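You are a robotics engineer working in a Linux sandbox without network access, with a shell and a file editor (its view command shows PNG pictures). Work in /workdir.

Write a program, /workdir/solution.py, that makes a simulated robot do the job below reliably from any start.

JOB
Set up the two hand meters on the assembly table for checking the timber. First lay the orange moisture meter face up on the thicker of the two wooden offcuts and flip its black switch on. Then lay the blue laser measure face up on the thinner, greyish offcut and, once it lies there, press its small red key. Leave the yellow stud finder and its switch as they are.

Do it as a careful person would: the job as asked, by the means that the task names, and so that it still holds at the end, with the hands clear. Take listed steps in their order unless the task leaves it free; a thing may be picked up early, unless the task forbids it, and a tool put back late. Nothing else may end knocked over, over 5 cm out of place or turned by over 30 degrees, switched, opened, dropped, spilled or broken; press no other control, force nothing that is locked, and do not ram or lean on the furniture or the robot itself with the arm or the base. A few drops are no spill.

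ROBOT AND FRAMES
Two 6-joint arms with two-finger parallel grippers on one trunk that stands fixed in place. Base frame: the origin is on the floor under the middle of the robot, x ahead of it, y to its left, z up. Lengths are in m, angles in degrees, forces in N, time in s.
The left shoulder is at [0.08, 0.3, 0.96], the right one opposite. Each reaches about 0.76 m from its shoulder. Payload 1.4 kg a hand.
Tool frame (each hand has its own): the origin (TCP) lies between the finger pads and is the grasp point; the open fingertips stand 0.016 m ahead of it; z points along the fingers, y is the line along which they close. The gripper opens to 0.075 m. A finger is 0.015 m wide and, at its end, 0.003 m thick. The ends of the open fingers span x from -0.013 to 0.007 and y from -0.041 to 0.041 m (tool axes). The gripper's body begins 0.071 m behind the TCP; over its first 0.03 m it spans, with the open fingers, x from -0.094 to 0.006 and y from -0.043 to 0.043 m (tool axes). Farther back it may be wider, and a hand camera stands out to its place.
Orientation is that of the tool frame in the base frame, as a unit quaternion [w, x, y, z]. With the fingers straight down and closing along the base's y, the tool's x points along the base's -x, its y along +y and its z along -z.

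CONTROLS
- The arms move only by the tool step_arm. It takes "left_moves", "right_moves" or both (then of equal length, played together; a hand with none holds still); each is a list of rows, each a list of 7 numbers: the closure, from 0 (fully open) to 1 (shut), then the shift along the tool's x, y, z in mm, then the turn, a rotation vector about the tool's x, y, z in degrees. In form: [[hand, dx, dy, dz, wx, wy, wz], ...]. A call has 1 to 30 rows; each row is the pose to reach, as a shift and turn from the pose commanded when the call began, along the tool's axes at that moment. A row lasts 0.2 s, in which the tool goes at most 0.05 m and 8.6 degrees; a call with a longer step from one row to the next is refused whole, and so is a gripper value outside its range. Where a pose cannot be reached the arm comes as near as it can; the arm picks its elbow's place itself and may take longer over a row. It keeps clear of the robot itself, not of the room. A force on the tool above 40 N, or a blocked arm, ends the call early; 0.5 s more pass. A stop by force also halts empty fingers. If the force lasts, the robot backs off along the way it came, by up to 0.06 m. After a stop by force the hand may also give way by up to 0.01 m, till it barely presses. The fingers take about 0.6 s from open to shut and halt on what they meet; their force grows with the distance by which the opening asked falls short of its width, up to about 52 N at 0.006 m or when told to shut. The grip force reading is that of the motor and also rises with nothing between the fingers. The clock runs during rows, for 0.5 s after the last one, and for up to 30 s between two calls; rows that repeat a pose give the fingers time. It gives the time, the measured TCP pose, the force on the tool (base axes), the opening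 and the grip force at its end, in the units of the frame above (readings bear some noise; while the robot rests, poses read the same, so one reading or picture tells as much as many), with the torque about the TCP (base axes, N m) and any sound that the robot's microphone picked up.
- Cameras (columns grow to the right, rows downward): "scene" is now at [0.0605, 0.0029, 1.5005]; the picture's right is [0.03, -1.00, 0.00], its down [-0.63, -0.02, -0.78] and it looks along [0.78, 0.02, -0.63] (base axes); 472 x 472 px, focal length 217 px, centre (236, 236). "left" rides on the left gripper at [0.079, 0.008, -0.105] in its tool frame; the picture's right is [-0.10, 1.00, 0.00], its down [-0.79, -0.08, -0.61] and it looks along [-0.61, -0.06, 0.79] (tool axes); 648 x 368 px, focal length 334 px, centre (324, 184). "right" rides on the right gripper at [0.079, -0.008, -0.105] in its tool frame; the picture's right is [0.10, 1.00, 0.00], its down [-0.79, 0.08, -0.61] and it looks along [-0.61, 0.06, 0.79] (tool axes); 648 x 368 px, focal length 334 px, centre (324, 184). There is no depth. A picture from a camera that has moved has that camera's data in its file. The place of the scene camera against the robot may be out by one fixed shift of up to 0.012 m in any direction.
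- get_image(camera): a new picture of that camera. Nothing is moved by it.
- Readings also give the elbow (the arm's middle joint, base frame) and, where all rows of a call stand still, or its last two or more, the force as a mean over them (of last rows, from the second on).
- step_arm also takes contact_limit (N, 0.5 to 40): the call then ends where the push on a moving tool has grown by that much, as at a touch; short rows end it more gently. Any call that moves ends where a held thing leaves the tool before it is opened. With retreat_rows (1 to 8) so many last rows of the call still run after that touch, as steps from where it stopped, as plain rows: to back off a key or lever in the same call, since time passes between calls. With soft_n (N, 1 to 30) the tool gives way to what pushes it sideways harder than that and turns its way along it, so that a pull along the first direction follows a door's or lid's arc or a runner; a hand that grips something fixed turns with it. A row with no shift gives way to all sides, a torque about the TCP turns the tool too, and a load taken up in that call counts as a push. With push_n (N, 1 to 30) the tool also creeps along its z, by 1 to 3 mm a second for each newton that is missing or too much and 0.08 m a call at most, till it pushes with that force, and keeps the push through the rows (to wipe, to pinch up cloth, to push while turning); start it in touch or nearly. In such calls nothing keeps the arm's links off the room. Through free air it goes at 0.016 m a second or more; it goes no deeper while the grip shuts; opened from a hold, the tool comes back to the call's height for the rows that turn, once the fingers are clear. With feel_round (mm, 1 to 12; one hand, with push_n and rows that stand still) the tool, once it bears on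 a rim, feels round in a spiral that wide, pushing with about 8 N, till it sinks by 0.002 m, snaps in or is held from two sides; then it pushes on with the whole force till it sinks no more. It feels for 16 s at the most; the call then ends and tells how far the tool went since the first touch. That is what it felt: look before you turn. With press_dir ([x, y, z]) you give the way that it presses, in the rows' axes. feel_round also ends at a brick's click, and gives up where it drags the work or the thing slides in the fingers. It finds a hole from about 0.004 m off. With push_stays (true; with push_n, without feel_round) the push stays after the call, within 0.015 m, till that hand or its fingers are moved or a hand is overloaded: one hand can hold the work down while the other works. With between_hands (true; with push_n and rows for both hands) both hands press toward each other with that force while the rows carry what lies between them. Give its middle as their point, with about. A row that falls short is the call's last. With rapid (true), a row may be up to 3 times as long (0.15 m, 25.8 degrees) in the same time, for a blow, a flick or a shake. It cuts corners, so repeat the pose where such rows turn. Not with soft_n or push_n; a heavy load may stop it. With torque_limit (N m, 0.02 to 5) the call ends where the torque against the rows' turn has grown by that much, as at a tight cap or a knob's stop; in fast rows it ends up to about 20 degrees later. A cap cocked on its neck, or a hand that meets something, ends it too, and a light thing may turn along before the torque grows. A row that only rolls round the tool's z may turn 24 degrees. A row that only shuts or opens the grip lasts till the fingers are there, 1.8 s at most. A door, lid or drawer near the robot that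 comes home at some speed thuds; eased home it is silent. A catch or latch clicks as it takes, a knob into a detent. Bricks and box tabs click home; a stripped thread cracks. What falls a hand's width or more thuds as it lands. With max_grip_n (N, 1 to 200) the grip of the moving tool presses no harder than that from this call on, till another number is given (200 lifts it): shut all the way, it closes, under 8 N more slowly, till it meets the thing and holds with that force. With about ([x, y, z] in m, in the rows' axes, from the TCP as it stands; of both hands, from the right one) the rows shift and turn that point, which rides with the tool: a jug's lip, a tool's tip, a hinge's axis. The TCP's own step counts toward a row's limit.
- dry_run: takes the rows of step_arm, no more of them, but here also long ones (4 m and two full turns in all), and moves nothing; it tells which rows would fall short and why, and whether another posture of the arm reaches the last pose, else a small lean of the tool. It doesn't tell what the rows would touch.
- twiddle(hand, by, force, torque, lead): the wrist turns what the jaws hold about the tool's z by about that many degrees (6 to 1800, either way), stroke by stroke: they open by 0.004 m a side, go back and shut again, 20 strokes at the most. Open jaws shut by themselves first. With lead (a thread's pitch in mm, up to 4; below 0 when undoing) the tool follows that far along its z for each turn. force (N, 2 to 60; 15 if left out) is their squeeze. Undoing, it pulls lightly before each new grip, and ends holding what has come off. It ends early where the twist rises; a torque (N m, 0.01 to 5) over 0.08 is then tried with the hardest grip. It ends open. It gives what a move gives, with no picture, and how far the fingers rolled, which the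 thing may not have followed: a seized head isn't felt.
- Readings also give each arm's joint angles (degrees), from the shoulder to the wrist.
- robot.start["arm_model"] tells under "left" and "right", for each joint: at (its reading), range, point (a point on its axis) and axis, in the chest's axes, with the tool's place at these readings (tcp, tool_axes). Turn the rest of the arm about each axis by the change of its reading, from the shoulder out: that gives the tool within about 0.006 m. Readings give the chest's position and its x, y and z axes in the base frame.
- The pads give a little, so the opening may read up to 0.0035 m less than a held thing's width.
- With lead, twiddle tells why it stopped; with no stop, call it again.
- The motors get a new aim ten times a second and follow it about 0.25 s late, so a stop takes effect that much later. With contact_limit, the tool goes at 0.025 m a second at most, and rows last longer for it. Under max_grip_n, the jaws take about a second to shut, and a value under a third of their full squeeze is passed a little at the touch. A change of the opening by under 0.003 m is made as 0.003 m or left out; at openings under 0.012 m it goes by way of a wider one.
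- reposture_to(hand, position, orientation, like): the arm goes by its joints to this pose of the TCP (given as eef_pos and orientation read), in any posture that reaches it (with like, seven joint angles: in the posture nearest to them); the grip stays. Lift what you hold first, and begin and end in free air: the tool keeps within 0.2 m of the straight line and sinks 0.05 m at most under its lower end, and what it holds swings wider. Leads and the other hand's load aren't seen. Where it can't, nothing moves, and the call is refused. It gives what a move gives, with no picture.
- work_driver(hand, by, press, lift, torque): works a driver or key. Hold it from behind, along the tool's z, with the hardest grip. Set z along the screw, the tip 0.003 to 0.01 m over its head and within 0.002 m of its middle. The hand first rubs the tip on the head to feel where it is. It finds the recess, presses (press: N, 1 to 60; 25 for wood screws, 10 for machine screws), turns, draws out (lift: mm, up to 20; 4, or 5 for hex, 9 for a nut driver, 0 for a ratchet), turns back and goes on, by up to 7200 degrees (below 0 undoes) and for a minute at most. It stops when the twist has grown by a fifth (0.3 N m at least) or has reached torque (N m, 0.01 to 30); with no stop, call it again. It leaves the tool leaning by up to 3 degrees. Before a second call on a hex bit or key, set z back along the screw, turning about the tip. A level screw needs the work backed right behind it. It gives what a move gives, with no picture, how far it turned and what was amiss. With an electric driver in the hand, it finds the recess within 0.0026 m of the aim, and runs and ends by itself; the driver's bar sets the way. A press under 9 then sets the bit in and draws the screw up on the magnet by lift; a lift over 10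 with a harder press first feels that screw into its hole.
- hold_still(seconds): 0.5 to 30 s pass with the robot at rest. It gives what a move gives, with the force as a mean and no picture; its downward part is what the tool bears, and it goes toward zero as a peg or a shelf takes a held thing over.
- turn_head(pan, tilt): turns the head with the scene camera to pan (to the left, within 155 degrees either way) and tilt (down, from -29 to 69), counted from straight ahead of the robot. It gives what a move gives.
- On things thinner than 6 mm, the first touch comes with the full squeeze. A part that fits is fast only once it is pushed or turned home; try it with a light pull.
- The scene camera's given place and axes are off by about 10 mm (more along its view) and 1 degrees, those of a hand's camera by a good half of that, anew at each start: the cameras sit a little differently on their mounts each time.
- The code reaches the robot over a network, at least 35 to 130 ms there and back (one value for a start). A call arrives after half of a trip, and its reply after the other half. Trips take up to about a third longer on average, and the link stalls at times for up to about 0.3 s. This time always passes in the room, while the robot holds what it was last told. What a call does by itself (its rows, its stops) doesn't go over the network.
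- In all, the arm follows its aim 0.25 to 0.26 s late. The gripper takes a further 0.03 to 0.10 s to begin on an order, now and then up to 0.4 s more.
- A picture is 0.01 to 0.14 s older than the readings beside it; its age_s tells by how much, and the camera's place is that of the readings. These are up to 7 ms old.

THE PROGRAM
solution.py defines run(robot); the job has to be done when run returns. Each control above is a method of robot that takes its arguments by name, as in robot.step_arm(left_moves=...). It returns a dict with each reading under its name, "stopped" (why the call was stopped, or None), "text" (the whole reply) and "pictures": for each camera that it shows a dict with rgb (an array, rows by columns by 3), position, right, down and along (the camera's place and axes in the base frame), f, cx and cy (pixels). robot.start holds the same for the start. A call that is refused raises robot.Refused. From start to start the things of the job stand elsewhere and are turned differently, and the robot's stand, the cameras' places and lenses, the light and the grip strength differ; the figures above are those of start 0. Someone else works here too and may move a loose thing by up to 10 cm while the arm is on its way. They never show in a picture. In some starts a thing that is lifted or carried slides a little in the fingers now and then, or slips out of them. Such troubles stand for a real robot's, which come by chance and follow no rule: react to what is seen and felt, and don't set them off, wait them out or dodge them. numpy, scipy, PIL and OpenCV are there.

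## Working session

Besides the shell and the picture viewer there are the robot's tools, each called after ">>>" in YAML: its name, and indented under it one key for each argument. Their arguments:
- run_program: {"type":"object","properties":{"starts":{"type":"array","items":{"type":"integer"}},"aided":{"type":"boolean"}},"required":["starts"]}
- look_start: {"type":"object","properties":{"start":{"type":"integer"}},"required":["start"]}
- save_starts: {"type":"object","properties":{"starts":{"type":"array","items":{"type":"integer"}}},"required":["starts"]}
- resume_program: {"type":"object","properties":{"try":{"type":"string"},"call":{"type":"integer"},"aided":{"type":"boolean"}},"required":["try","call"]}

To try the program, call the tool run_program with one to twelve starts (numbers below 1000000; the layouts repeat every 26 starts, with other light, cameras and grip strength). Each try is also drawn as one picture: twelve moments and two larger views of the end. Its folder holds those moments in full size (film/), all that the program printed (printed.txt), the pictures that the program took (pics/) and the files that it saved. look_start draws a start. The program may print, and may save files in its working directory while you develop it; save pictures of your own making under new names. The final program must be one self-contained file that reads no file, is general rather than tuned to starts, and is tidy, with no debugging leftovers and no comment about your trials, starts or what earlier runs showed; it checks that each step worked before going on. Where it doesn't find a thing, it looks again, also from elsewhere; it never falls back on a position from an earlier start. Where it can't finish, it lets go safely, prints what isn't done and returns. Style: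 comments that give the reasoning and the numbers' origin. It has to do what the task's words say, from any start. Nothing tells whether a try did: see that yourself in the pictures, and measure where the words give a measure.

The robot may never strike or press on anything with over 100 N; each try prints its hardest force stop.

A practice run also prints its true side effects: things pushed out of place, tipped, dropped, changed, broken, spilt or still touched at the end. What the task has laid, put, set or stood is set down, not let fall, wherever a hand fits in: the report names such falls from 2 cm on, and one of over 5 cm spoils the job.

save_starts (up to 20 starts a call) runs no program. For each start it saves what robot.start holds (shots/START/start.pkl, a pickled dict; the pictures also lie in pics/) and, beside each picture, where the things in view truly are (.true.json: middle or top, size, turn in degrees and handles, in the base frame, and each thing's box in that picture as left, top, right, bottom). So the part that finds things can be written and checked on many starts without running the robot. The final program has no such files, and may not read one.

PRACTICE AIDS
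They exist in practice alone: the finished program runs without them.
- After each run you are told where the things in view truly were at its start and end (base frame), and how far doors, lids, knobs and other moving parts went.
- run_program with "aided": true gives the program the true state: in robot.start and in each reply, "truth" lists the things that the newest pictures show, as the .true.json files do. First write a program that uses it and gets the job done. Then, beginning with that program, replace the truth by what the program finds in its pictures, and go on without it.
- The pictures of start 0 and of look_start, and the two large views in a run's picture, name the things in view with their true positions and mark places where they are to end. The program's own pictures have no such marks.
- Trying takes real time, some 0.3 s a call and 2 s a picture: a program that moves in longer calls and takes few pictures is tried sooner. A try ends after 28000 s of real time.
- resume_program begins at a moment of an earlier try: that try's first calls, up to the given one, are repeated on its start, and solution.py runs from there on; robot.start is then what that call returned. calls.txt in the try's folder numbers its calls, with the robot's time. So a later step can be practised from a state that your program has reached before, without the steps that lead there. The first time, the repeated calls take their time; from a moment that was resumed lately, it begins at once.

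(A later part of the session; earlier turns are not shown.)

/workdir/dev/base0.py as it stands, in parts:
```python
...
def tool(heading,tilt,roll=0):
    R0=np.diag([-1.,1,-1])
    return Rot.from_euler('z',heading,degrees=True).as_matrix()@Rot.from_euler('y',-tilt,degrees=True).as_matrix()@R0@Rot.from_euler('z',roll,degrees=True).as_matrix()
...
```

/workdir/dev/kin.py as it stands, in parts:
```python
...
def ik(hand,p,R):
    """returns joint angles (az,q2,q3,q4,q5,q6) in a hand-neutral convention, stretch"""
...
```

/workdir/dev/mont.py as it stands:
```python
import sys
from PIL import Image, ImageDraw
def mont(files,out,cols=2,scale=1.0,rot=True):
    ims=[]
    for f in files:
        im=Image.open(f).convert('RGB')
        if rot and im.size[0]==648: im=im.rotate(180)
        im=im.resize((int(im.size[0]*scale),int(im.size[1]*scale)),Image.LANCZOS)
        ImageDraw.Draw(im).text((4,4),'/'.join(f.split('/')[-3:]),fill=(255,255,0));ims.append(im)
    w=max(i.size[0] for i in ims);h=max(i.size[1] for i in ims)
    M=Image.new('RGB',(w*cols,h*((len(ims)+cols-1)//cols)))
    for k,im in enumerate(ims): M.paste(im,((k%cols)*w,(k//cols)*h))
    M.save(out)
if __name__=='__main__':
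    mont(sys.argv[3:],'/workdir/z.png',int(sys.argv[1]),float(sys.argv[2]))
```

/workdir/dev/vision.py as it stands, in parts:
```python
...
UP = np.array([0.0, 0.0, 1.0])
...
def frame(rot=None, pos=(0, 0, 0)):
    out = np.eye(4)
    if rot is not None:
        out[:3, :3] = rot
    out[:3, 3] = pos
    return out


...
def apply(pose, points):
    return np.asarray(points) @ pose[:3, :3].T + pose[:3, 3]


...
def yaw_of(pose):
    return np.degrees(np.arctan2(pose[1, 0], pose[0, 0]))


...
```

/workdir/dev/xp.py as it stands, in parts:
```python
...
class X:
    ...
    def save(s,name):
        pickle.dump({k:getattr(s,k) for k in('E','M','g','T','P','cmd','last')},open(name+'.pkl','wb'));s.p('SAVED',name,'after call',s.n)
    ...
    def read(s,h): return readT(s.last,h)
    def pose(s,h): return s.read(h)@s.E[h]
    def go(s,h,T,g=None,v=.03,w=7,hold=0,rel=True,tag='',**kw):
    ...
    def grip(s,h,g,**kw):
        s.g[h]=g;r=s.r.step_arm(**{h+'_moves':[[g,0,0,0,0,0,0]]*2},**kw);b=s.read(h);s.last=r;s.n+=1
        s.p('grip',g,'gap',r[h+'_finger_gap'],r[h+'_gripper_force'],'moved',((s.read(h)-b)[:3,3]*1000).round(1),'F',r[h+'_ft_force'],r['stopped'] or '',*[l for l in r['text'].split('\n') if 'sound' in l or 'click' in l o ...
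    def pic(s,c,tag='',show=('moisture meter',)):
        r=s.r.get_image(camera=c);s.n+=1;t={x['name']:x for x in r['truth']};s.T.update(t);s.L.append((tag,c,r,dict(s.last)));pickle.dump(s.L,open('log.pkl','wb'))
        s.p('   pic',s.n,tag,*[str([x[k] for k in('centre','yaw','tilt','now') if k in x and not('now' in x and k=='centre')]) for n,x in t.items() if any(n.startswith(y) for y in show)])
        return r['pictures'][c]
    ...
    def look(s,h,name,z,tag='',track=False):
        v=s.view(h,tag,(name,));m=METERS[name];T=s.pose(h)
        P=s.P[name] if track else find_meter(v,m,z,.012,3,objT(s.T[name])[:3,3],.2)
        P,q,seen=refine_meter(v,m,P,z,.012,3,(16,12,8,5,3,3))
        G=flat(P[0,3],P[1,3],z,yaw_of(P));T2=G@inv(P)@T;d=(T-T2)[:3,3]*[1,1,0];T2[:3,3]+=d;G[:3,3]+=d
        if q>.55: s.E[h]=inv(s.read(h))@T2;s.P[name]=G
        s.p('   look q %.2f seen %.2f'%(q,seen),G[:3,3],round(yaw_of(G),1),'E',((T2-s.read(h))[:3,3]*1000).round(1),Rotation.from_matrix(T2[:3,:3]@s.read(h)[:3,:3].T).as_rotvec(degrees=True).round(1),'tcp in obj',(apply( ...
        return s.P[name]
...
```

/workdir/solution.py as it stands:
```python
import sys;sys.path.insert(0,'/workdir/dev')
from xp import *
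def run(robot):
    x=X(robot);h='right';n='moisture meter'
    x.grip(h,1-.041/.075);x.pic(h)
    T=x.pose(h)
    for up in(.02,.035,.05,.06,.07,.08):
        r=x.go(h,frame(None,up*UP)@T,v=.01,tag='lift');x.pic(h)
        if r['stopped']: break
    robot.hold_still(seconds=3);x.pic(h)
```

```bash
cd /workdir && cp runs/008_start106/solution.py solution.py && python3 - <<'E'
s=open('solution.py').read()
s=s.replace("x.grip(h,1);","x.grip(h,.46);").replace("x.go(h,frame(None,.03*UP)@T,v=.01,tag='lift');x.pic(h);x.go(h,frame(None,.07*UP)@T,v=.01,tag='lift');x.pic(h);x.pic('scene')","x.go(h,frame(None,.07*UP)@T,v=.01,tag='lift');x.pic(h);x.pic('scene')")
s=s.replace("frame(None,.035*UP)@G","frame(None,.025*UP)@G").replace("(.02,.01,.004,0,-.004,-.008)","(.012,.004,0,-.004)")
open('solution.py','w').write(s)
E
```

```text
(no output)
```

>>> run_program:
  starts: [110,103]
  aided: true

```text
start 110: the program ran to its end; ended at 35 s after 39 calls; force stops 0; side effects: none; picture: runs/010_start110/film.png
truly, at the start (base frame, m): moisture meter middle [0.518, -0.066, 0.914], turned 78.0 degrees; stud offcut middle [0.59, -0.193, 0.919], turned 2.0 degrees; moisture meter switch middle [0.55, -0.072, 0.939], turned to -0.0 degrees (shut 0.0, open 50.0); laser measure middle [0.536, 0.066, 0.914], turned -111.0 degrees; floor plank offcut middle [0.587, 0.292, 0.91], turned 127.0 degrees; stud finder middle [0.725, -0.055, 0.915], turned -43.0 degrees; smoke detector test button middle [0.578, -0.373, 0.94], slid to -0.0 (shut 0.0, open 0.004); smoke detector middle [0.61, -0.373, 0.918], turned -90.0 degrees; dust cloth middle [0.624, 0.549, 0.902], its own corners [[0.494, 0.666, 0.901], [0.505, 0.427, 0.902], [0.747, 0.437, 0.901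], [0.735, 0.672, 0.901]], 100% lying open; smoke detector battery cover middle [0.634, -0.373, 0.939], turned to -0.0 degrees (shut 0.0, open 110.0); dry cell middle [0.557, -0.166, 0.681], turned -89.0 degrees; dry cell middle [0.558, -0.093, 0.681], turned -87.0 degrees; batteries drawer middle [0.654, -0.2, 0.7], slid to 0.0 (shut 0.0, open 0.34)
truly, at the end (base frame, m): moisture meter middle [0.608, -0.021, 0.914], turned 80.0 degrees; stud offcut middle [0.59, -0.193, 0.919], turned 2.0 degrees; moisture meter switch middle [0.639, -0.027, 0.939], turned to -0.0 degrees (shut 0.0, open 50.0); laser measure middle [0.536, 0.066, 0.914], turned -111.0 degrees; floor plank offcut middle [0.587, 0.292, 0.91], turned 127.0 degrees; stud finder middle [0.725, -0.055, 0.915], turned -43.0 degrees; smoke detector test button middle [0.578, -0.373, 0.94], slid to -0.0 (shut 0.0, open 0.004); smoke detector middle [0.61, -0.373, 0.918], turned -90.0 degrees; smoke detector battery cover middle [0.634, -0.373, 0.939], turned to -0.0 degrees (shut 0.0, open 110.0); stud finder switch middle [0.722, -0.059, 0.941], turned to -0.0 degrees (shut 0.0, open 50.0); nine volt battery middle [0.571, -0.481, 0.908], turned -70.0 degrees; new bulb middle [0.85, -0.08, 0.983], turned -90.0 degrees; dry cell middle [0.557, -0.166, 0.681], turned -89.0 degrees; batteries drawer middle [0.654, -0.2, 0.7], slid to 0.0 (shut 0.0, open 0.34); spare lamp holder middle [0.85, -0.08, 0.925], turned -90.0 degrees; dry cell middle [0.558, -0.093, 0.681], turned -87.0 degrees
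truly, parts that move: moisture meter switch turns from 0 (shut) to 50 (open) degrees: -0 at the start, -0 to -0 on the way, -0 at the end; smoke detector test button slides from 0 (shut) to 4 (open) mm: -0 at the start, -0 to -0 on the way, -0 at the end; smoke detector battery cover turns from 0 (shut) to 110 (open) degrees: -0 at the start, -0 to -0 on the way, -0 at the end; batteries drawer slides from 0 (shut) to 340 (open) mm: 0 at the start, 0 to 0 on the way, 0 at the end; laser measure m button slides from 0 (shut) to 4 (open) mm: -0 at the start, -0 to -0 on the way, -0 at the end; stud finder switch turns from 0 (shut) to 50 (open) degrees: -0 at the start, -0 to -0 on the way, -0 at the end; bulb test board switch turns from 0 (shut) to 50 (open) degrees: -0 at the start, -0 to -0 on the way, -0 at the end

start 103: the program ran to its end; ended at 36 s after 39 calls; force stops 0; side effects: none; picture: runs/010_start103/film.png
truly, at the start (base frame, m): moisture meter middle [0.555, -0.021, 0.914], turned -100.0 degrees; stud offcut middle [0.596, -0.144, 0.919], turned 2.0 degrees; laser measure middle [0.508, 0.09, 0.914], turned 58.0 degrees; floor plank offcut middle [0.569, 0.257, 0.91], turned 3.0 degrees; stud finder middle [0.702, 0.068, 0.915], turned -156.0 degrees; smoke detector middle [0.61, -0.302, 0.918], turned -90.0 degrees; smoke detector battery cover middle [0.634, -0.302, 0.939], turned to -0.0 degrees (shut 0.0, open 110.0); wire nut middle [0.536, -0.337, 0.687], turned -73.0 degrees; wire nut middle [0.537, -0.375, 0.687], turned -104.0 degrees; dry cell middle [0.557, -0.216, 0.681], turned -89.0 degrees; dust cloth middle [0.624, 0.499, 0.902], its own corners [[0.494, 0.616, 0.901], [0.505, 0.377, 0.902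], [0.747, 0.387, 0.901], [0.735, 0.622, 0.901]], 100% lying open; dry cell middle [0.558, -0.143, 0.681], turned -87.0 degrees; batteries drawer middle [0.654, -0.25, 0.7], slid to 0.0 (shut 0.0, open 0.34); dry cell middle [0.558, -0.073, 0.681], turned -86.0 degrees; magnetic catch middle [0.572, 0.644, 0.68], turned -96.0 degrees
truly, at the end (base frame, m): moisture meter middle [0.552, -0.01, 0.914], turned -73.0 degrees; stud offcut middle [0.596, -0.144, 0.919], turned 2.0 degrees; moisture meter switch middle [0.522, -0.02, 0.939], turned to -0.0 degrees (shut 0.0, open 50.0); laser measure middle [0.508, 0.09, 0.914], turned 58.0 degrees; floor plank offcut middle [0.569, 0.257, 0.91], turned 3.0 degrees; stud finder middle [0.702, 0.068, 0.915], turned -156.0 degrees; smoke detector test button middle [0.578, -0.302, 0.94], slid to -0.0 (shut 0.0, open 0.004); smoke detector middle [0.61, -0.302, 0.918], turned -90.0 degrees; smoke detector battery cover middle [0.634, -0.302, 0.939], turned to -0.0 degrees (shut 0.0, open 110.0); stud finder switch middle [0.7, 0.072, 0.941], turned to -0.0 degrees (shut 0.0, open 50.0); bulb test board switch middle [0.785, 0.01, 0.941], turned to -0.0 degrees (shut 0.0, open 50.0); new bulb middle [0.85, -0.13, 0.983], turned -90.0 degrees; spare lamp holder middle [0.85, -0.13, 0.925], turned -90.0 degrees; batteries drawer middle [0.654, -0.25, 0.7], slid to 0.0 (shut 0.0, open 0.34); blackened bulb middle [0.85, 0.05, 1.013], turned -90.0 degrees; dust cloth middle [0.624, 0.499, 0.902], its own corners [[0.494, 0.616, 0.901], [0.505, 0.377, 0.902], [0.747, 0.387, 0.901], [0.735, 0.622, 0.901]], 100% lying open
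truly, parts that move: smoke detector battery cover turns from 0 (shut) to 110 (open) degrees: -0 at the start, -0 to -0 on the way, -0 at the end; batteries drawer slides from 0 (shut) to 340 (open) mm: 0 at the start, 0 to 0 on the way, 0 at the end; moisture meter switch turns from 0 (shut) to 50 (open) degrees: -0 at the start, -0 to -0 on the way, -0 at the end; laser measure m button slides from 0 (shut) to 4 (open) mm: -0 at the start, -0 to -0 on the way, -0 at the end; smoke detector test button slides from 0 (shut) to 4 (open) mm: -0 at the start, -0 to -0 on the way, -0 at the end; bulb test board switch turns from 0 (shut) to 50 (open) degrees: -0 at the start, -0 to -0 on the way, -0 at the end; stud finder switch turns from 0 (shut) to 50 (open) degrees: -0 at the start, -0 to -0 on the way, -0 at the end
```

```bash
cd /workdir/runs; for d in 010*; do echo $d; sed -n '/^grip/,$p' $d/log.txt | cut -c1-170; done
```

```text
010_start103
grip 0.46 gap 0.0477 54.2 moved [0.5 0.3 0.1] F [5.1, 5.7, 0.4] 
   pic 19 shut [[0.555, -0.022, 0.914], -100.0, 0] [-0.0]
   look q 0.50 seen 0.82 [ 0.5468 -0.0186  0.9   ] -8.8 E [ 0.2  0.  -3.8] [-1.1  0.2 -0.1] tcp in obj [-5.3  0.4 17.9]
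lift     r n 8 step [ 0.  0. 70.] miss [-0.4  0.  12.5] [ 1.  -1.2  0.1] r-c [-0.4  0.7  5.6] D 0.505 F [1.0, 1.0, 0.5] gap 0.0407 stopped in row 8 (right hand): the held
   pic 21  [[0.552, -0.01, 0.914], -73.0, 0] [-0.0]
   pic 22  [[0.552, -0.01, 0.914], -73.0, 0] [-0.0]
over     r n 7 step [  34.9 -128.4  -19.5] miss [-0.1 -2.1 -6.8] [-0.4  0.6 -0.5] r-c [-0.1 -2.1 -6.8] D 0.462 F [9.0, 2.8, 2.8] gap 0.0407 
   pic 24  [[0.552, -0.01, 0.914], -73.0, 0]
   pic 25  [[0.552, -0.01, 0.914], -73.0, 0]
SAVED over after call 25
down     r n 2 step [ 0.1  2.1 -6.2] miss [ 0.5  0.1 -1.2] [-0.   0.4  0.1] r-c [ 0.3 -2.  -8. ] D 0.456 F [2.6, 1.1, 0.6] gap 0.0407 
   pic 27  [[0.552, -0.01, 0.914], -73.0, 0]
down     r n 2 step [-0.5 -0.1 -6.8] miss [-0.   0.4  0.4] [-0.   0.3  0.1] r-c [ 0.2 -1.6 -7.6] D 0.451 F [6.5, 1.8, 1.6] gap 0.0407 
   pic 29  [[0.552, -0.01, 0.914], -73.0, 0]
down     r n 2 step [ 0.  -0.4 -4.4] miss [ 0.2 -0.1  1.3] [ 0.3 -0.4  0.1] r-c [ 0.3 -1.7 -6.3] D 0.448 F [8.4, 2.3, 3.6] gap 0.0407 
   pic 31  [[0.552, -0.01, 0.914], -73.0, 0]
down     r n 2 step [-0.2  0.1 -5.3] miss [0.3 0.6 4.5] [ 0.3 -0.5  0.1] r-c [ 0.5 -1.  -1.8] D 0.447 F [4.1, 1.5, 1.4] gap 0.0407 
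   pic 33  [[0.552, -0.01, 0.914], -73.0, 0]
grip 0 gap 0.0748 0.1 moved [0.6 0.8 0.4] F [4.6, 0.8, 2.5] 
   pic 35  [[0.552, -0.01, 0.914], -73.0, 0]
up       r n 5 step [ 0.  0. 40.] miss [-0.9  0.1 -1.1] [ 0.  -0.4 -0. ] r-c [ 0.4 -0.3 -2.5] D 0.467 F [-4.1, -1.6, -2.7] gap 0.0748 
up       r n 3 step [-49.1  -1.8  31.1] miss [ 5.2 -0.6 -0.5] [0.1 0.1 0.2] r-c [ 5.5 -1.  -3.1] D 0.449 F [7.9, 2.1, 3.0] gap 0.0748 
   pic 38 placed [[0.552, -0.01, 0.914], -73.0, 0] [-0.0]
   look q 0.33 seen 0.16 [ 0.4557 -0.0388  0.938 ] -69.9 E [  0.2   0.1 -25.7] [ 0.3  0.8 -0.1] tcp in obj [127.5  34.9  66.4]
SAVED placed after call 38
   pic 39  [[0.552, -0.01, 0.914], -73.0, 0] [-0.0]
010_start110
grip 0.46 gap 0.0409 0.0 moved [ 3.8  4.9 -0.6] F [-5.8, -4.7, 4.1] 
   pic 19 shut [[0.608, -0.021, 0.914], 80.0, 0] [-0.0]
   look q 0.00 seen 0.72 [ 0.5326 -0.0664  0.9   ] 168.5 E [-0.  -0.   0.6] [-0.2 -2.  -0.1] tcp in obj [-2.  -9.5 35.5]
lift     r n 8 step [ 0.  0. 70.] miss [ -9.3  -5.5 -48.1] [-2.6  4.8  0. ] r-c [ -2.3  -0.9 -15.1] D 0.529 F [-3.1, -1.8, -0.3] gap 0.0409 
   pic 21  [[0.608, -0.021, 0.914], 80.0, 0] [-0.0]
   pic 22  [[0.608, -0.021, 0.914], 80.0, 0]
over     r n 7 step [  48.2 -120.8   41.1] miss [-1.7 -2.  -5.8] [-0.7  0.9 -0.7] r-c [ -4.3  -3.2 -21.2] D 0.522 F [-10.9, -1.4, -5.3] gap 0.0409 
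   pic 24  [[0.608, -0.021, 0.914], 80.0, 0] [-0.0]
   pic 25  [[0.608, -0.021, 0.914], 80.0, 0] [-0.0]
SAVED over after call 25
down     r n 2 step [ 1.7  2.  -7.2] miss [-0.1  0.5 -3. ] [-0.   0.3  0.2] r-c [ -4.4  -2.7 -24.2] D 0.516 F [7.6, 2.6, 3.0] gap 0.0409 
   pic 27  [[0.608, -0.021, 0.914], 80.0, 0] [-0.0]
down     r n 2 step [ 0.1 -0.5 -5. ] miss [0.5 0.9 0.2] [-0.   0.4  0.2] r-c [ -4.   -1.9 -24. ] D 0.512 F [6.0, 1.8, 2.1] gap 0.0409 
   pic 29  [[0.608, -0.021, 0.914], 80.0, 0] [-0.0]
down     r n 2 step [-0.5 -0.9 -4.2] miss [ 0.2  0.3 -0.1] [-0.1 -0.4  0.1] r-c [ -3.8  -1.6 -24.1] D 0.507 F [8.4, 1.9, 3.2] gap 0.0409 
   pic 31  [[0.608, -0.021, 0.914], 80.0, 0] [-0.0]
down     r n 1 step [-0.2 -0.3 -3.9] miss [-0.1 -0.1  1.8] [ 0.2 -0.1  0.1] r-c [ -4.   -1.7 -22.3] D 0.507 F [7.3, 1.3, 2.6] gap 0.0409 
   pic 33  [[0.608, -0.021, 0.914], 80.0, 0] [-0.0]
grip 0 gap 0.0749 0.0 moved [-0.2  0.8 -0.3] F [-0.6, -0.1, -1.0] 
   pic 35  [[0.608, -0.021, 0.914], 80.0, 0] [-0.0]
up       r n 4 step [ 0.  0. 40.] miss [ 0.  -0.1 10.6] [ 0.4 -1.5  0. ] r-c [ -3.9  -0.9 -12. ] D 0.528 F [-2.4, 0.0, 0.5] gap 0.0749 
up       r n 3 step [-50.   -1.6  19.4] miss [ 3.2 -1.1 -9.1] [-0.1  1.3  0. ] r-c [ -1.1  -2.1 -22. ] D 0.508 F [10.8, 1.9, 5.9] gap 0.0749 
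   pic 38 placed [[0.608, -0.021, 0.914], 80.0, 0] [-0.0]
   look q 0.82 seen 0.98 [ 0.611  -0.0215  0.938 ] 170.8 E [-0.  -0.  37.4] [-0.6 -1.3 -0.1] tcp in obj [ 55.5 175.5 130.7]
SAVED placed after call 38
   pic 39  [[0.608, -0.021, 0.914], 80.0, 0] [-0.0]
```

```bash
cd /workdir && cat > solution.py <<'E'
import sys;sys.path.insert(0,'/workdir/dev')
from xp import *
def run(robot):
    x=X(robot);h='right';n='moisture meter'
    x.grip(h,.46);x.pic(h)
    T=x.pose(h)
    for up,back in((.02,0),(.03,.05),(.045,.05),(.06,.05),(.07,.05),(.08,.05),(.09,.05),(.11,.05)):
        r=x.go(h,frame(None,up*UP-[back,0,0])@T,v=.01,tag='lift');x.pic(h)
        if r['stopped']: break
E
```

```text
(no output)
```

>>> resume_program:
  try: "runs/010_start103"
  call: 17
  aided: true

```text
start 103: the program ran to its end; ended at 26 s after 8 calls; force stops 0; side effects: none; picture: runs/011_start103/film.png
truly, at the start (base frame, m): moisture meter middle [0.555, -0.021, 0.914], turned -100.0 degrees; stud offcut middle [0.596, -0.144, 0.919], turned 2.0 degrees; laser measure middle [0.508, 0.09, 0.914], turned 58.0 degrees; floor plank offcut middle [0.569, 0.257, 0.91], turned 3.0 degrees; stud finder middle [0.702, 0.068, 0.915], turned -156.0 degrees; smoke detector middle [0.61, -0.302, 0.918], turned -90.0 degrees; smoke detector battery cover middle [0.634, -0.302, 0.939], turned to -0.0 degrees (shut 0.0, open 110.0); wire nut middle [0.536, -0.337, 0.687], turned -73.0 degrees; wire nut middle [0.537, -0.375, 0.687], turned -104.0 degrees; dry cell middle [0.557, -0.216, 0.681], turned -89.0 degrees; dust cloth middle [0.624, 0.499, 0.902], its own corners [[0.494, 0.616, 0.901], [0.505, 0.377, 0.902], [0.747, 0.387, 0.901], [0.735, 0.622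, 0.901]], 100% lying open; dry cell middle [0.558, -0.143, 0.681], turned -87.0 degrees; batteries drawer middle [0.654, -0.25, 0.7], slid to 0.0 (shut 0.0, open 0.34); dry cell middle [0.558, -0.073, 0.681], turned -86.0 degrees; magnetic catch middle [0.572, 0.644, 0.68], turned -96.0 degrees
truly, at the end (base frame, m): moisture meter middle [0.505, -0.021, 0.914], turned -98.0 degrees; stud offcut middle [0.596, -0.144, 0.919], turned 2.0 degrees; moisture meter switch middle [0.473, -0.016, 0.939], turned to -0.0 degrees (shut 0.0, open 50.0); laser measure middle [0.508, 0.09, 0.914], turned 58.0 degrees; floor plank offcut middle [0.569, 0.257, 0.91], turned 3.0 degrees; laser measure m button middle [0.518, 0.084, 0.932], slid to -0.0 (shut 0.0, open 0.004); stud finder middle [0.702, 0.068, 0.915], turned -156.0 degrees; stud finder switch middle [0.7, 0.072, 0.941], turned to -0.0 degrees (shut 0.0, open 50.0); bulb test board switch middle [0.785, 0.01, 0.941], turned to -0.0 degrees (shut 0.0, open 50.0); smoke detector middle [0.61, -0.302, 0.918], turned -90.0 degrees; smoke detector battery cover middle [0.634, -0.302, 0.939], turned to -0.0 degrees (shut 0.0, open 110.0); blackened bulb middle [0.85, 0.05, 1.013], turned -90.0 degrees; new bulb middle [0.85, -0.13, 0.983], turned -90.0 degrees; spare lamp holder middle [0.85, -0.13, 0.925], turned -90.0 degrees; batteries drawer middle [0.654, -0.25, 0.7], slid to 0.0 (shut 0.0, open 0.34); dust cloth middle [0.624, 0.499, 0.902], its own corners [[0.494, 0.616, 0.901], [0.505, 0.377, 0.902], [0.747, 0.387, 0.901], [0.735, 0.622, 0.901]], 100% lying open
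truly, parts that move: smoke detector battery cover turns from 0 (shut) to 110 (open) degrees: -0 at the start, -0 to -0 on the way, -0 at the end; batteries drawer slides from 0 (shut) to 340 (open) mm: 0 at the start, 0 to 0 on the way, 0 at the end; moisture meter switch turns from 0 (shut) to 50 (open) degrees: -0 at the start, -0 to -0 on the way, -0 at the end; laser measure m button slides from 0 (shut) to 4 (open) mm: -0 at the start, -0 to -0 on the way, -0 at the end; bulb test board switch turns from 0 (shut) to 50 (open) degrees: -0 at the start, -0 to -0 on the way, -0 at the end; stud finder switch turns from 0 (shut) to 50 (open) degrees: -0 at the start, -0 to -0 on the way, -0 at the end
```

```bash
cd /workdir/runs; d=$(ls -d 0* | tail -1); echo $d; cut -c1-200 $d/log.txt; cd 010_start103; python3 ../../dev/mont.py 3 0.8 $(ls pics/*.png | sed -n '8,13p')
```

```text
011_start103
grip 0.46 gap 0.0477 54.8 moved [0.5 0.3 0.2] F [5.9, 4.9, 1.5] 
   pic 2  [[0.555, -0.022, 0.914], -100.0, 0] [-0.0]
lift     r n 3 step [ 0.  0. 20.] miss [-2.7 -2.2 -5.1] [-0.5  0.5 -0.1] r-c [-2.3 -2.  -4.9] D 0.484 F [-2.8, -2.1, -3.4] gap 0.0477 
   pic 4  [[0.552, -0.024, 0.929], -100.0, 1] [-0.0]
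lift     r n 5 step [-47.3   2.2  15.1] miss [ 0.1 -2.6 -3.9] [-0.3  1.1  0.5] r-c [-2.1 -4.5 -8.6] D 0.456 F [8.1, 6.3, 0.9] gap 0.0477 
   pic 6  [[0.506, -0.027, 0.94], -99.0, 1] [-0.0]
lift     r n 2 step [-0.1  2.6 18.9] miss [2.9 0.8 6.3] [ 0.7 -1.3 -0.1] r-c [ 1.2 -3.5 -2.3] D 0.462 F [-0.5, 0.1, 0.6] gap 0.0407 stopped in row 2 (right hand): the held thing left the tool; the com
   pic 8  [[0.505, -0.021, 0.914], -98.0, 0] [-0.0]
```

View /workdir/z.png

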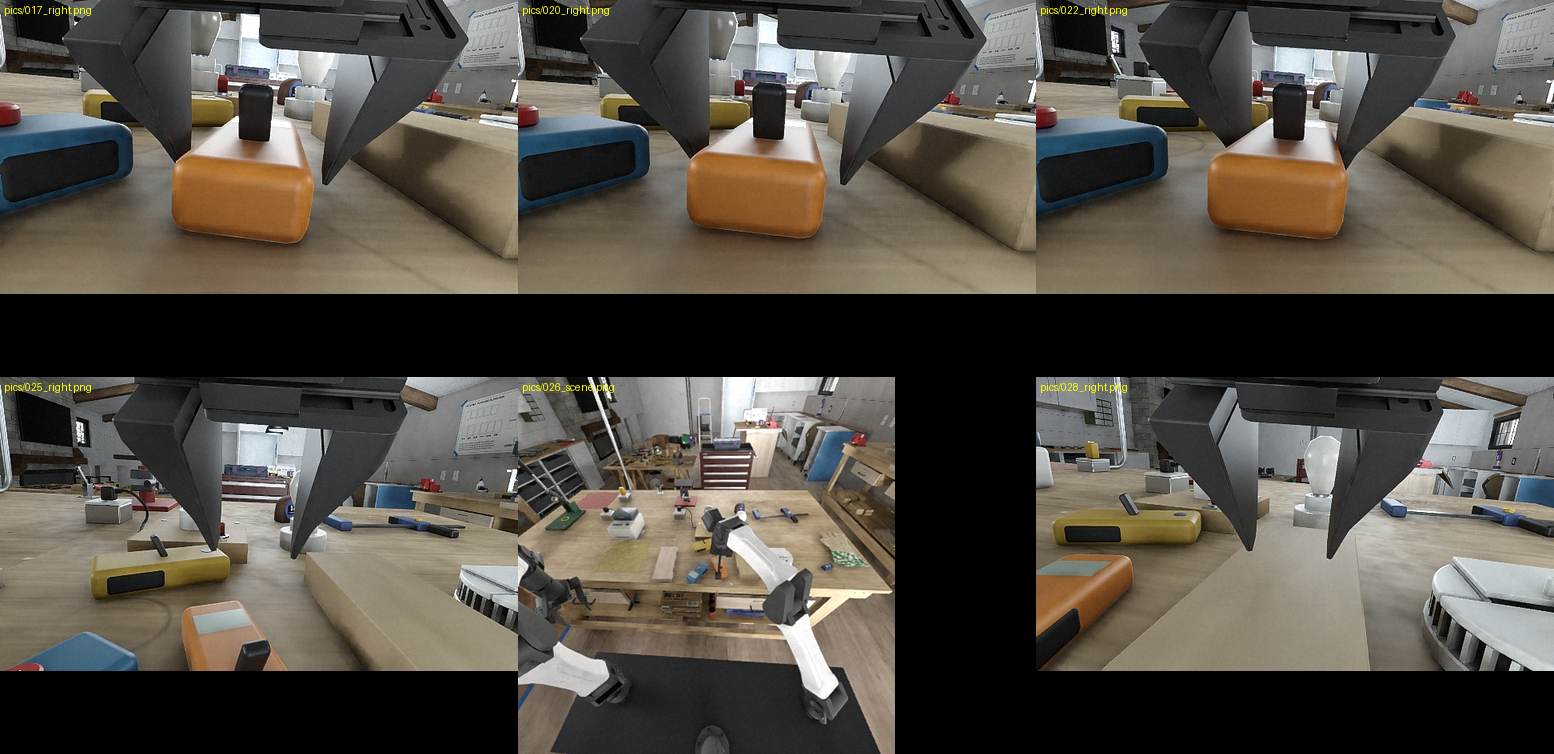

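```bash
cd /workdir && cat > solution.py <<'E'
import sys;sys.path.insert(0,'/workdir/dev')
from xp import *
def run(robot):
    x=X(robot);h='right';n='moisture meter';x.M=pickle.load(open('/workdir/runs/010_start103/over.pkl','rb'))['M']
    P=x.look(h,n,.9,'near');hd=yaw_of(P);t=40
    at=lambda a,z:frame(tool(hd,t),apply(P,[a,0,z]))
    x.go(h,at(-.062,.075),g=1,v=.01,hold=2);P=x.look(h,n,.9,'near',True)
    x.go(h,at(-.058,.056),v=.005);P=x.look(h,n,.9,'near',True)
    for a in np.arange(-.048,-.005,.004):
        x.go(h,at(a,.054),v=.004,tag='%.3f'%a);x.pic(h)
E
```

```text
(no output)
```

>>> resume_program:
  try: "runs/010_start103"
  call: 10
  aided: true

```text
start 103: the program ran to its end; ended at 31 s after 27 calls; force stops 0; side effects: damp meter switch is still touched; picture: runs/012_start103/film.png
truly, at the start (base frame, m): moisture meter middle [0.555, -0.021, 0.914], turned -100.0 degrees; stud offcut middle [0.596, -0.144, 0.919], turned 2.0 degrees; laser measure middle [0.508, 0.09, 0.914], turned 58.0 degrees; floor plank offcut middle [0.569, 0.257, 0.91], turned 3.0 degrees; stud finder middle [0.702, 0.068, 0.915], turned -156.0 degrees; smoke detector middle [0.61, -0.302, 0.918], turned -90.0 degrees; smoke detector battery cover middle [0.634, -0.302, 0.939], turned to -0.0 degrees (shut 0.0, open 110.0); wire nut middle [0.536, -0.337, 0.687], turned -73.0 degrees; wire nut middle [0.537, -0.375, 0.687], turned -104.0 degrees; dry cell middle [0.557, -0.216, 0.681], turned -89.0 degrees; dust cloth middle [0.624, 0.499, 0.902], its own corners [[0.494, 0.616, 0.901], [0.505, 0.377, 0.902], [0.747, 0.387, 0.901], [0.735, 0.622, 0.901]], 100% lying open; dry cell middle [0.558, -0.143, 0.681], turned -87.0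 degrees; batteries drawer middle [0.654, -0.25, 0.7], slid to 0.0 (shut 0.0, open 0.34); dry cell middle [0.558, -0.073, 0.681], turned -86.0 degrees; magnetic catch middle [0.572, 0.644, 0.68], turned -96.0 degrees
truly, at the end (base frame, m): moisture meter middle [0.589, -0.027, 0.914], turned -102.0 degrees; stud offcut middle [0.596, -0.144, 0.919], turned 2.0 degrees; moisture meter switch middle [0.558, -0.02, 0.939], turned to -0.0 degrees (shut 0.0, open 50.0); laser measure middle [0.508, 0.09, 0.914], turned 58.0 degrees; floor plank offcut middle [0.569, 0.257, 0.91], turned 3.0 degrees; laser measure m button middle [0.518, 0.084, 0.932], slid to -0.0 (shut 0.0, open 0.004); stud finder middle [0.702, 0.068, 0.915], turned -156.0 degrees; stud finder switch middle [0.7, 0.072, 0.941], turned to -0.0 degrees (shut 0.0, open 50.0); bulb test board switch middle [0.785, 0.01, 0.941], turned to -0.0 degrees (shut 0.0, open 50.0); smoke detector middle [0.61, -0.302, 0.918], turned -90.0 degrees; smoke detector battery cover middle [0.634, -0.302, 0.939], turned to -0.0 degrees (shut 0.0, open 110.0); blackened bulb middle [0.85, 0.05, 1.013], turned -90.0 degrees; new bulb middle [0.85, -0.13, 0.983], turned -90.0 degrees; spare lamp holder middle [0.85, -0.13, 0.925], turned -90.0 degrees; batteries drawer middle [0.654, -0.25, 0.7], slid to 0.0 (shut 0.0, open 0.34); dust cloth middle [0.624, 0.499, 0.902], its own corners [[0.494, 0.616, 0.901], [0.505, 0.377, 0.902], [0.747, 0.387, 0.901], [0.735, 0.622, 0.901]], 100% lying open
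truly, parts that move: smoke detector battery cover turns from 0 (shut) to 110 (open) degrees: -0 at the start, -0 to -0 on the way, -0 at the end; batteries drawer slides from 0 (shut) to 340 (open) mm: 0 at the start, 0 to 0 on the way, 0 at the end; moisture meter switch turns from 0 (shut) to 50 (open) degrees: -0 at the start, -0 to -0 on the way, -0 at the end; laser measure m button slides from 0 (shut) to 4 (open) mm: -0 at the start, -0 to -0 on the way, -0 at the end; bulb test board switch turns from 0 (shut) to 50 (open) degrees: -0 at the start, -0 to -0 on the way, -0 at the end; stud finder switch turns from 0 (shut) to 50 (open) degrees: -0 at the start, -0 to -0 on the way, -0 at the end
```

```bash
cd /workdir/runs; d=$(ls -d 0* | tail -1); echo $d; cut -c1-200 $d/log.txt; cd $d; python3 ../../dev/mont.py 4 0.6 $(ls pics/*right.png | tail -12)
```

```text
012_start103
   pic 1 near [[0.555, -0.021, 0.914], -100.0, 0] [-0.0]
   look q 0.74 seen 0.81 [ 0.5468 -0.0159  0.9   ] -8.2 E [ 0.   0.  -3.6] [-1.  -0.2  0. ] tcp in obj [-49.4   3.8  83.4]
         r n 2 step [-13.   -2.   -8.4] miss [  1.7  -3.7 -15.8] [-1.2  1.8 -0. ] r-c [  1.7  -3.7 -15.8] D 0.473 F [5.5, 4.4, 1.3] gap 0.0 
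   pic 3 near [[0.555, -0.021, 0.914], -100.0, 0] [-0.0]
   look q 1.00 seen 0.61 [ 0.5445 -0.0134  0.9   ] -8.0 E [-0.1 -0.1 -3.4] [-1.6  0.3  0. ] tcp in obj [-57.3  -5.5  59.4]
         r n 2 step [-0.   5.4 -3.4] miss [0.8 1.3 3. ] [ 0.  -0.2  0.3] r-c [  2.4  -2.5 -12.8] D 0.463 F [4.7, 4.8, 1.9] gap 0.0 
   pic 5 near [[0.555, -0.021, 0.914], -100.0, 0] [-0.0]
   look q 0.96 seen 0.66 [ 0.5446 -0.0132  0.9   ] -7.9 E [ 0.  -0.  -3.7] [-1.8  0.5 -0. ] tcp in obj [-57.4   1.4  58.7]
-0.048   r n 3 step [ 9.1 -2.6 -4.7] miss [-4.2  1.4  5.5] [ 0.4 -0.5  0. ] r-c [-1.9 -1.1 -7.6] D 0.465 F [-3.0, -1.5, -1.0] gap 0.0 
   pic 7  [[0.555, -0.021, 0.914], -100.0, 0] [-0.0]
-0.044   r n 3 step [ 8.2 -2.  -5.5] miss [ 0.6 -0.8  5.1] [ 0.4 -0.9 -0.2] r-c [-1.4 -2.  -2.7] D 0.469 F [-7.4, -6.2, -1.2] gap 0.0 
   pic 9  [[0.555, -0.021, 0.914], -100.0, 0] [0.0]
-0.040   r n 2 step [ 3.4  0.3 -5.1] miss [0.9 1.8 5.4] [ 0.3 -0.6 -0.1] r-c [-0.5 -0.2  2.7] D 0.473 F [-5.2, -2.9, 0.8] gap 0.0 
   pic 11  [[0.558, -0.02, 0.914], -100.0, 0] [0.0]
-0.036   r n 2 step [ 3.  -2.4 -5.4] miss [1.1 2.3 6.3] [ 0.6 -0.7  0.4] r-c [0.6 2.1 9. ] D 0.474 F [1.1, 3.0, 4.5] gap 0.0 
   pic 13  [[0.561, -0.02, 0.914], -100.0, 0] [-0.0]
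-0.032   r n 2 step [ 2.9 -2.8 -6.3] miss [2.6 2.5 5.4] [ 0.8 -0.8  0.1] r-c [ 3.4  4.8 14.3] D 0.475 F [-4.7, -2.3, 3.1] gap 0.0 
   pic 15  [[0.567, -0.021, 0.914], -101.0, 0] [-0.0]
-0.028   r n 2 step [ 1.3 -3.1 -5.4] miss [1.  3.1 5.1] [ 0.3 -0.7 -0.2] r-c [ 4.6  8.  19.4] D 0.476 F [-6.5, -3.1, 2.6] gap 0.0 
   pic 17  [[0.569, -0.021, 0.914], -101.0, 0] [-0.0]
-0.024   r n 2 step [ 3.  -3.6 -5.1] miss [0.9 2.8 4.9] [ 0.7 -1.   0.1] r-c [ 5.7 11.  24.3] D 0.477 F [-2.6, 0.6, 6.4] gap 0.0 
   pic 19  [[0.573, -0.022, 0.914], -101.0, 0] [-0.0]
-0.020   r n 2 step [ 3.1 -3.4 -4.9] miss [3.  0.1 4.6] [ 0.8 -0.9 -0.1] r-c [ 9.1 11.3 28.9] D 0.480 F [-8.8, -4.4, 3.4] gap 0.0 
   pic 21  [[0.579, -0.025, 0.914], -101.0, 0] [-0.0]
-0.016   r n 2 step [ 0.9 -0.6 -4.6] miss [0.1 0.4 4.2] [ 0.2 -0.5  0.2] r-c [ 9.5 12.  33. ] D 0.482 F [-8.2, -5.2, 4.2] gap 0.0 
   pic 23  [[0.58, -0.025, 0.914], -101.0, 0] [-0.0]
-0.012   r n 2 step [ 3.9 -1.  -4.2] miss [-0.3  1.1  3.9] [-0.  -0.3 -0.1] r-c [ 9.6 13.4 37.1] D 0.485 F [-8.0, -3.3, 5.7] gap 0.0 
   pic 25  [[0.584, -0.025, 0.914], -101.0, 0] [-0.0]
-0.008   r n 2 step [ 4.3 -1.6 -3.9] miss [1.1 0.4 3.5] [ 0.3 -0.7 -0. ] r-c [11.2 14.1 40.9] D 0.485 F [-12.0, -6.4, 6.2] gap 0.0 
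   pic 27  [[0.589, -0.027, 0.914], -102.0, 0] [-0.0]
```

View /workdir/z.png

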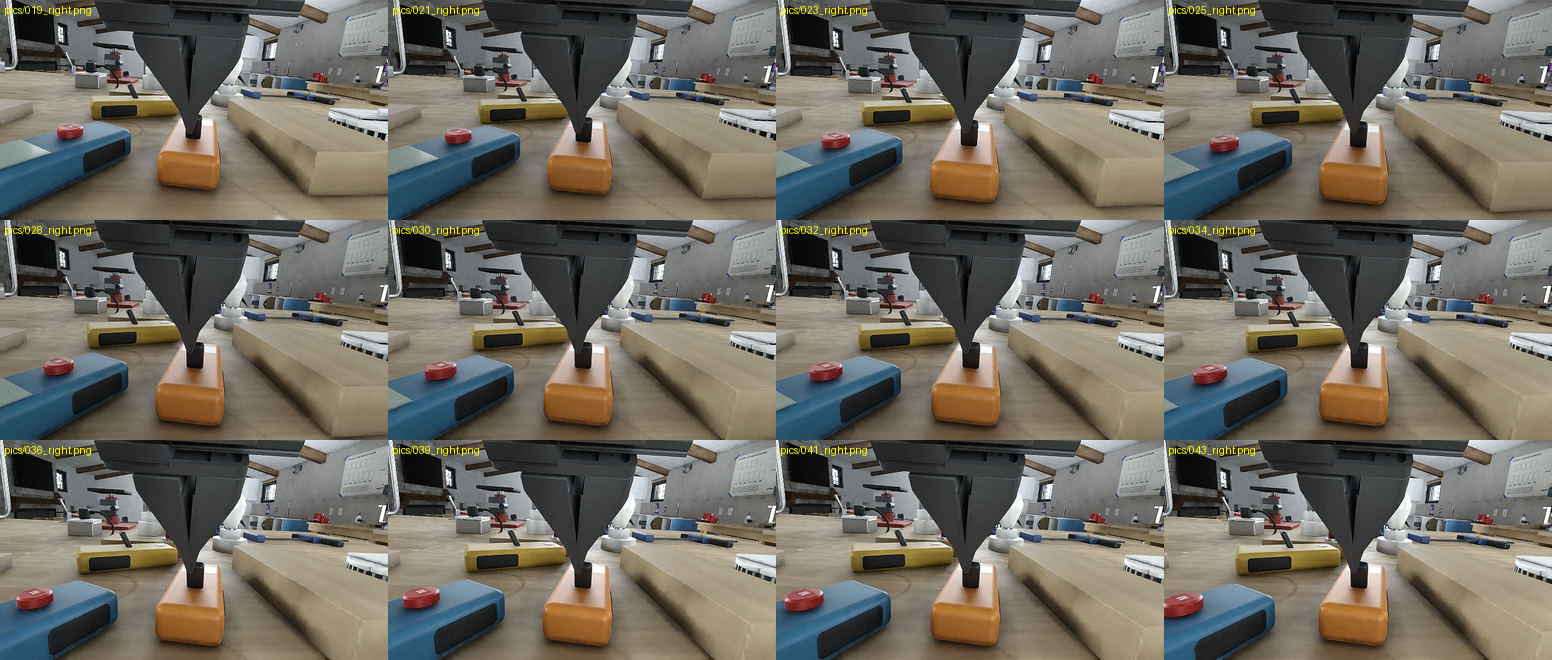

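```bash
cd /workdir && cat > solution.py <<'E'
import sys;sys.path.insert(0,'/workdir/dev')
from xp import *
def run(robot):
    x=X(robot);rng=np.random.default_rng(1);D=[]
    for h,sg in(('right',-1),('left',1)):
        x.go(h,frame(tool(0,0),[.33,.3*sg,1.0]),v=.045,rel=False)
        x.go(h,frame(tool(0,20),[.38,.3*sg,1.06]),v=.045,rel=False)
        c=np.array([.53,.2*sg,1.04]);p=c.copy();t=40;hd=-10*sg
        for i in range(45):
            s=rng.choice([.002,.005,.012,.025]);p=np.clip(p+rng.normal(size=3)*s*(rng.random(3)<.7),c-.03,c+.03)
            if rng.random()<.2: t=rng.uniform(36,46);hd=-10*sg+rng.uniform(-10,10)
            v=rng.choice([.003,.01,.03]);hold=int(rng.choice([0,0,0,4]));x.go(h,frame(tool(hd,t),p),v=v,rel=False,hold=hold)
            D.append((h,x.cmd[h],x.read(h),x.last[h+'_joint angles'],v,hold,x.last[h+'_ft_force']))
        x.go(h,frame(tool(0,20),[.38,.3*sg,1.06]),v=.045,rel=False)
    pickle.dump(D,open('moves.pkl','wb'))
E
```

```text
(no output)
```

>>> run_program:
  starts: [103,110]

```text
start 103: the program ran to its end; ended at 133 s after 96 calls; force stops 0; side effects: none; picture: runs/013_start103/film.png
truly, at the start (base frame, m): moisture meter middle [0.555, -0.021, 0.914], turned -100.0 degrees; stud offcut middle [0.596, -0.144, 0.919], turned 2.0 degrees; laser measure middle [0.508, 0.09, 0.914], turned 58.0 degrees; floor plank offcut middle [0.569, 0.257, 0.91], turned 3.0 degrees; stud finder middle [0.702, 0.068, 0.915], turned -156.0 degrees; smoke detector middle [0.61, -0.302, 0.918], turned -90.0 degrees; smoke detector battery cover middle [0.634, -0.302, 0.939], turned to -0.0 degrees (shut 0.0, open 110.0); wire nut middle [0.536, -0.337, 0.687], turned -73.0 degrees; wire nut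 middle [0.537, -0.375, 0.687], turned -104.0 degrees; dry cell middle [0.557, -0.216, 0.681], turned -89.0 degrees; dust cloth middle [0.624, 0.499, 0.902], its own corners [[0.494, 0.616, 0.901], [0.505, 0.377, 0.902], [0.747, 0.387, 0.901], [0.735, 0.622, 0.901]], 100% lying open; dry cell middle [0.558, -0.143, 0.681], turned -87.0 degrees; batteries drawer middle [0.654, -0.25, 0.7], slid to 0.0 (shut 0.0, open 0.34); dry cell middle [0.558, -0.073, 0.681], turned -86.0 degrees; magnetic catch middle [0.572, 0.644, 0.68], turned -96.0 degrees
truly, at the end (base frame, m): moisture meter middle [0.555, -0.021, 0.914], turned -100.0 degrees; stud offcut middle [0.596, -0.144, 0.919], turned 2.0 degrees; moisture meter switch middle [0.523, -0.016, 0.939], turned to -0.0 degrees (shut 0.0, open 50.0); laser measure middle [0.508, 0.09, 0.914], turned 58.0 degrees; floor plank offcut middle [0.569, 0.257, 0.91], turned 3.0 degrees; stud finder middle [0.702, 0.068, 0.915], turned -156.0 degrees; smoke detector test button middle [0.578, -0.302, 0.94], slid to -0.0 (shut 0.0, open 0.004); smoke detector middle [0.61, -0.302, 0.918], turned -90.0 degrees; smoke detector battery cover middle [0.634, -0.302, 0.939], turned to -0.0 degrees (shut 0.0, open 110.0); nine volt battery middle [0.571, -0.531, 0.908], turned -70.0 degrees; dust cloth middle [0.624, 0.499, 0.902], its own corners [[0.494, 0.616, 0.901], [0.505, 0.377, 0.902], [0.747, 0.387, 0.901], [0.735, 0.622, 0.901]], 100% lying open; wire nut middle [0.534, -0.301, 0.687], turned -81.0 degrees; wire nut middle [0.534, -0.269, 0.687], turned -90.0 degrees; wire nut middle [0.536, -0.337, 0.687], turned -73.0 degrees; stud finder switch middle [0.7, 0.072, 0.941], turned to -0.0 degrees (shut 0.0, open 50.0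); wire nut middle [0.537, -0.375, 0.687], turned -104.0 degrees
truly, parts that move: smoke detector battery cover turns from 0 (shut) to 110 (open) degrees: -0 at the start, -0 to -0 on the way, -0 at the end; batteries drawer slides from 0 (shut) to 340 (open) mm: 0 at the start, 0 to 0 on the way, 0 at the end; tag printer cover turns from 0 (shut) to 90 (open) degrees: -0 at the start, -0 to -0 on the way, -0 at the end; moisture meter switch turns from 0 (shut) to 50 (open) degrees: -0 at the start, -0 to -0 on the way, -0 at the end; smoke detector test button slides from 0 (shut) to 4 (open) mm: -0 at the start, -0 to -0 on the way, -0 at the end; stud finder switch turns from 0 (shut) to 50 (open) degrees: -0 at the start, -0 to -0 on the way, -0 at the end

start 110: the program ran to its end; ended at 128 s after 96 calls; force stops 0; side effects: none; picture: runs/013_start110/film.png
truly, at the start (base frame, m): moisture meter middle [0.518, -0.066, 0.914], turned 78.0 degrees; stud offcut middle [0.59, -0.193, 0.919], turned 2.0 degrees; moisture meter switch middle [0.55, -0.072, 0.939], turned to -0.0 degrees (shut 0.0, open 50.0); laser measure middle [0.536, 0.066, 0.914], turned -111.0 degrees; floor plank offcut middle [0.587, 0.292, 0.91], turned 127.0 degrees; stud finder middle [0.725, -0.055, 0.915], turned -43.0 degrees; smoke detector test button middle [0.578, -0.373, 0.94], slid to -0.0 (shut 0.0, open 0.004); smoke detector middle [0.61, -0.373, 0.918], turned -90.0 degrees; dust cloth middle [0.624, 0.549, 0.902], its own corners [[0.494, 0.666, 0.901], [0.505, 0.427, 0.902], [0.747, 0.437, 0.901], [0.735, 0.672, 0.901]], 100% lying open; smoke detector battery cover middle [0.634, -0.373, 0.939], turned to -0.0 degrees (shut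 0.0, open 110.0); dry cell middle [0.557, -0.166, 0.681], turned -89.0 degrees; dry cell middle [0.558, -0.093, 0.681], turned -87.0 degrees; batteries drawer middle [0.654, -0.2, 0.7], slid to 0.0 (shut 0.0, open 0.34)
truly, at the end (base frame, m): moisture meter middle [0.518, -0.066, 0.914], turned 78.0 degrees; stud offcut middle [0.59, -0.193, 0.919], turned 2.0 degrees; moisture meter switch middle [0.55, -0.072, 0.939], turned to -0.0 degrees (shut 0.0, open 50.0); laser measure middle [0.536, 0.066, 0.914], turned -111.0 degrees; floor plank offcut middle [0.587, 0.292, 0.91], turned 127.0 degrees; stud finder middle [0.725, -0.055, 0.915], turned -43.0 degrees; smoke detector test button middle [0.578, -0.373, 0.94], slid to -0.0 (shut 0.0, open 0.004); smoke detector middle [0.61, -0.373, 0.918], turned -90.0 degrees; smoke detector battery cover middle [0.634, -0.373, 0.939], turned to -0.0 degrees (shut 0.0, open 110.0); nine volt battery middle [0.571, -0.481, 0.908], turned -70.0 degrees; dust cloth middle [0.624, 0.549, 0.902], its own corners [[0.494, 0.666, 0.901], [0.505, 0.427, 0.902], [0.747, 0.437, 0.901], [0.735, 0.672, 0.901]], 100% lying open; wire nut middle [0.536, -0.287, 0.687], turned -73.0 degrees; wire nut middle [0.537, -0.325, 0.687], turned -104.0 degrees; wire nut middle [0.534, -0.251, 0.687], turned -81.0 degrees; wire nut middle [0.534, -0.219, 0.687], turned -90.0 degrees; dry cell middle [0.529, -0.165, 0.681], turned -95.0 degrees
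truly, parts that move: moisture meter switch turns from 0 (shut) to 50 (open) degrees: -0 at the start, -0 to -0 on the way, -0 at the end; smoke detector test button slides from 0 (shut) to 4 (open) mm: -0 at the start, -0 to -0 on the way, -0 at the end; smoke detector battery cover turns from 0 (shut) to 110 (open) degrees: -0 at the start, -0 to -0 on the way, -0 at the end; batteries drawer slides from 0 (shut) to 340 (open) mm: 0 at the start, 0 to 0 on the way, 0 at the end
```

```bash
cd /workdir/dev && cat > t12.py <<'E'
from xp import *
import glob
from PIL import Image
im=np.full((4*230,6*300,3),255,np.uint8);row=0
for f in sorted(glob.glob('../runs/013*/moves.pkl')):
    D=pickle.load(open(f,'rb'))
    for h in('right','left'):
        d=[x for x in D if x[0]==h];qc=np.array([ik(h,x[1][:3,3],x[1][:3,:3])[0] for x in d]);qr=np.array([ik(h,x[2][:3,3],x[2][:3,:3])[0] for x in d])
        e=(qc-qr)[1:];dq=qc[1:]-qr[:-1]
        for j in range(6):
            ox,oy=j*300+150,row*230+115;cv2.line(im,(ox-140,oy),(ox+140,oy),(180,180,180));cv2.line(im,(ox,oy-105),(ox,oy+105),(180,180,180))
            for k in(-1,1): cv2.line(im,(ox-4,oy+k*70),(ox+4,oy+k*70),(0,0,0));cv2.line(im,(ox+k*30,oy-4),(ox+k*30,oy+4),(0,0,0))
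            for a,b,x in zip(dq[:,j],e[:,j],d[1:]):
                cv2.circle(im,(int(ox+np.clip(a*30,-140,140)),int(oy-np.clip(b*70,-110,110))),3,{.003:(0,0,255),.01:(0,160,0),.03:(255,0,0)}[x[4]],-1 if x[5] else 1)
        row+=1;print(h,qr[3],d[3][3])
Image.fromarray(im).save('../z.png')
E
python3 t12.py
```

```text
right [11.7703 21.8971 69.4843 48.705  -1.0655  1.2484] [11.8, 21.9, 0.0, 69.5, 48.7, 91.1, 1.3]
left [-15.5619  20.5961  70.7424  48.1312   4.3317  -5.0333] [15.6, 20.6, 0.0, 70.7, 48.2, 94.4, 5.0]
right [12.0299 21.9608 69.2818 48.7483 -1.4296  1.6175] [12.0, 21.9, 0.0, 69.3, 48.7, 91.5, 1.7]
left [-15.7174  20.3464  70.9886  48.0154   4.557   -5.0906] [15.7, 20.4, 0.0, 70.8, 48.2, 94.6, 5.1]
```

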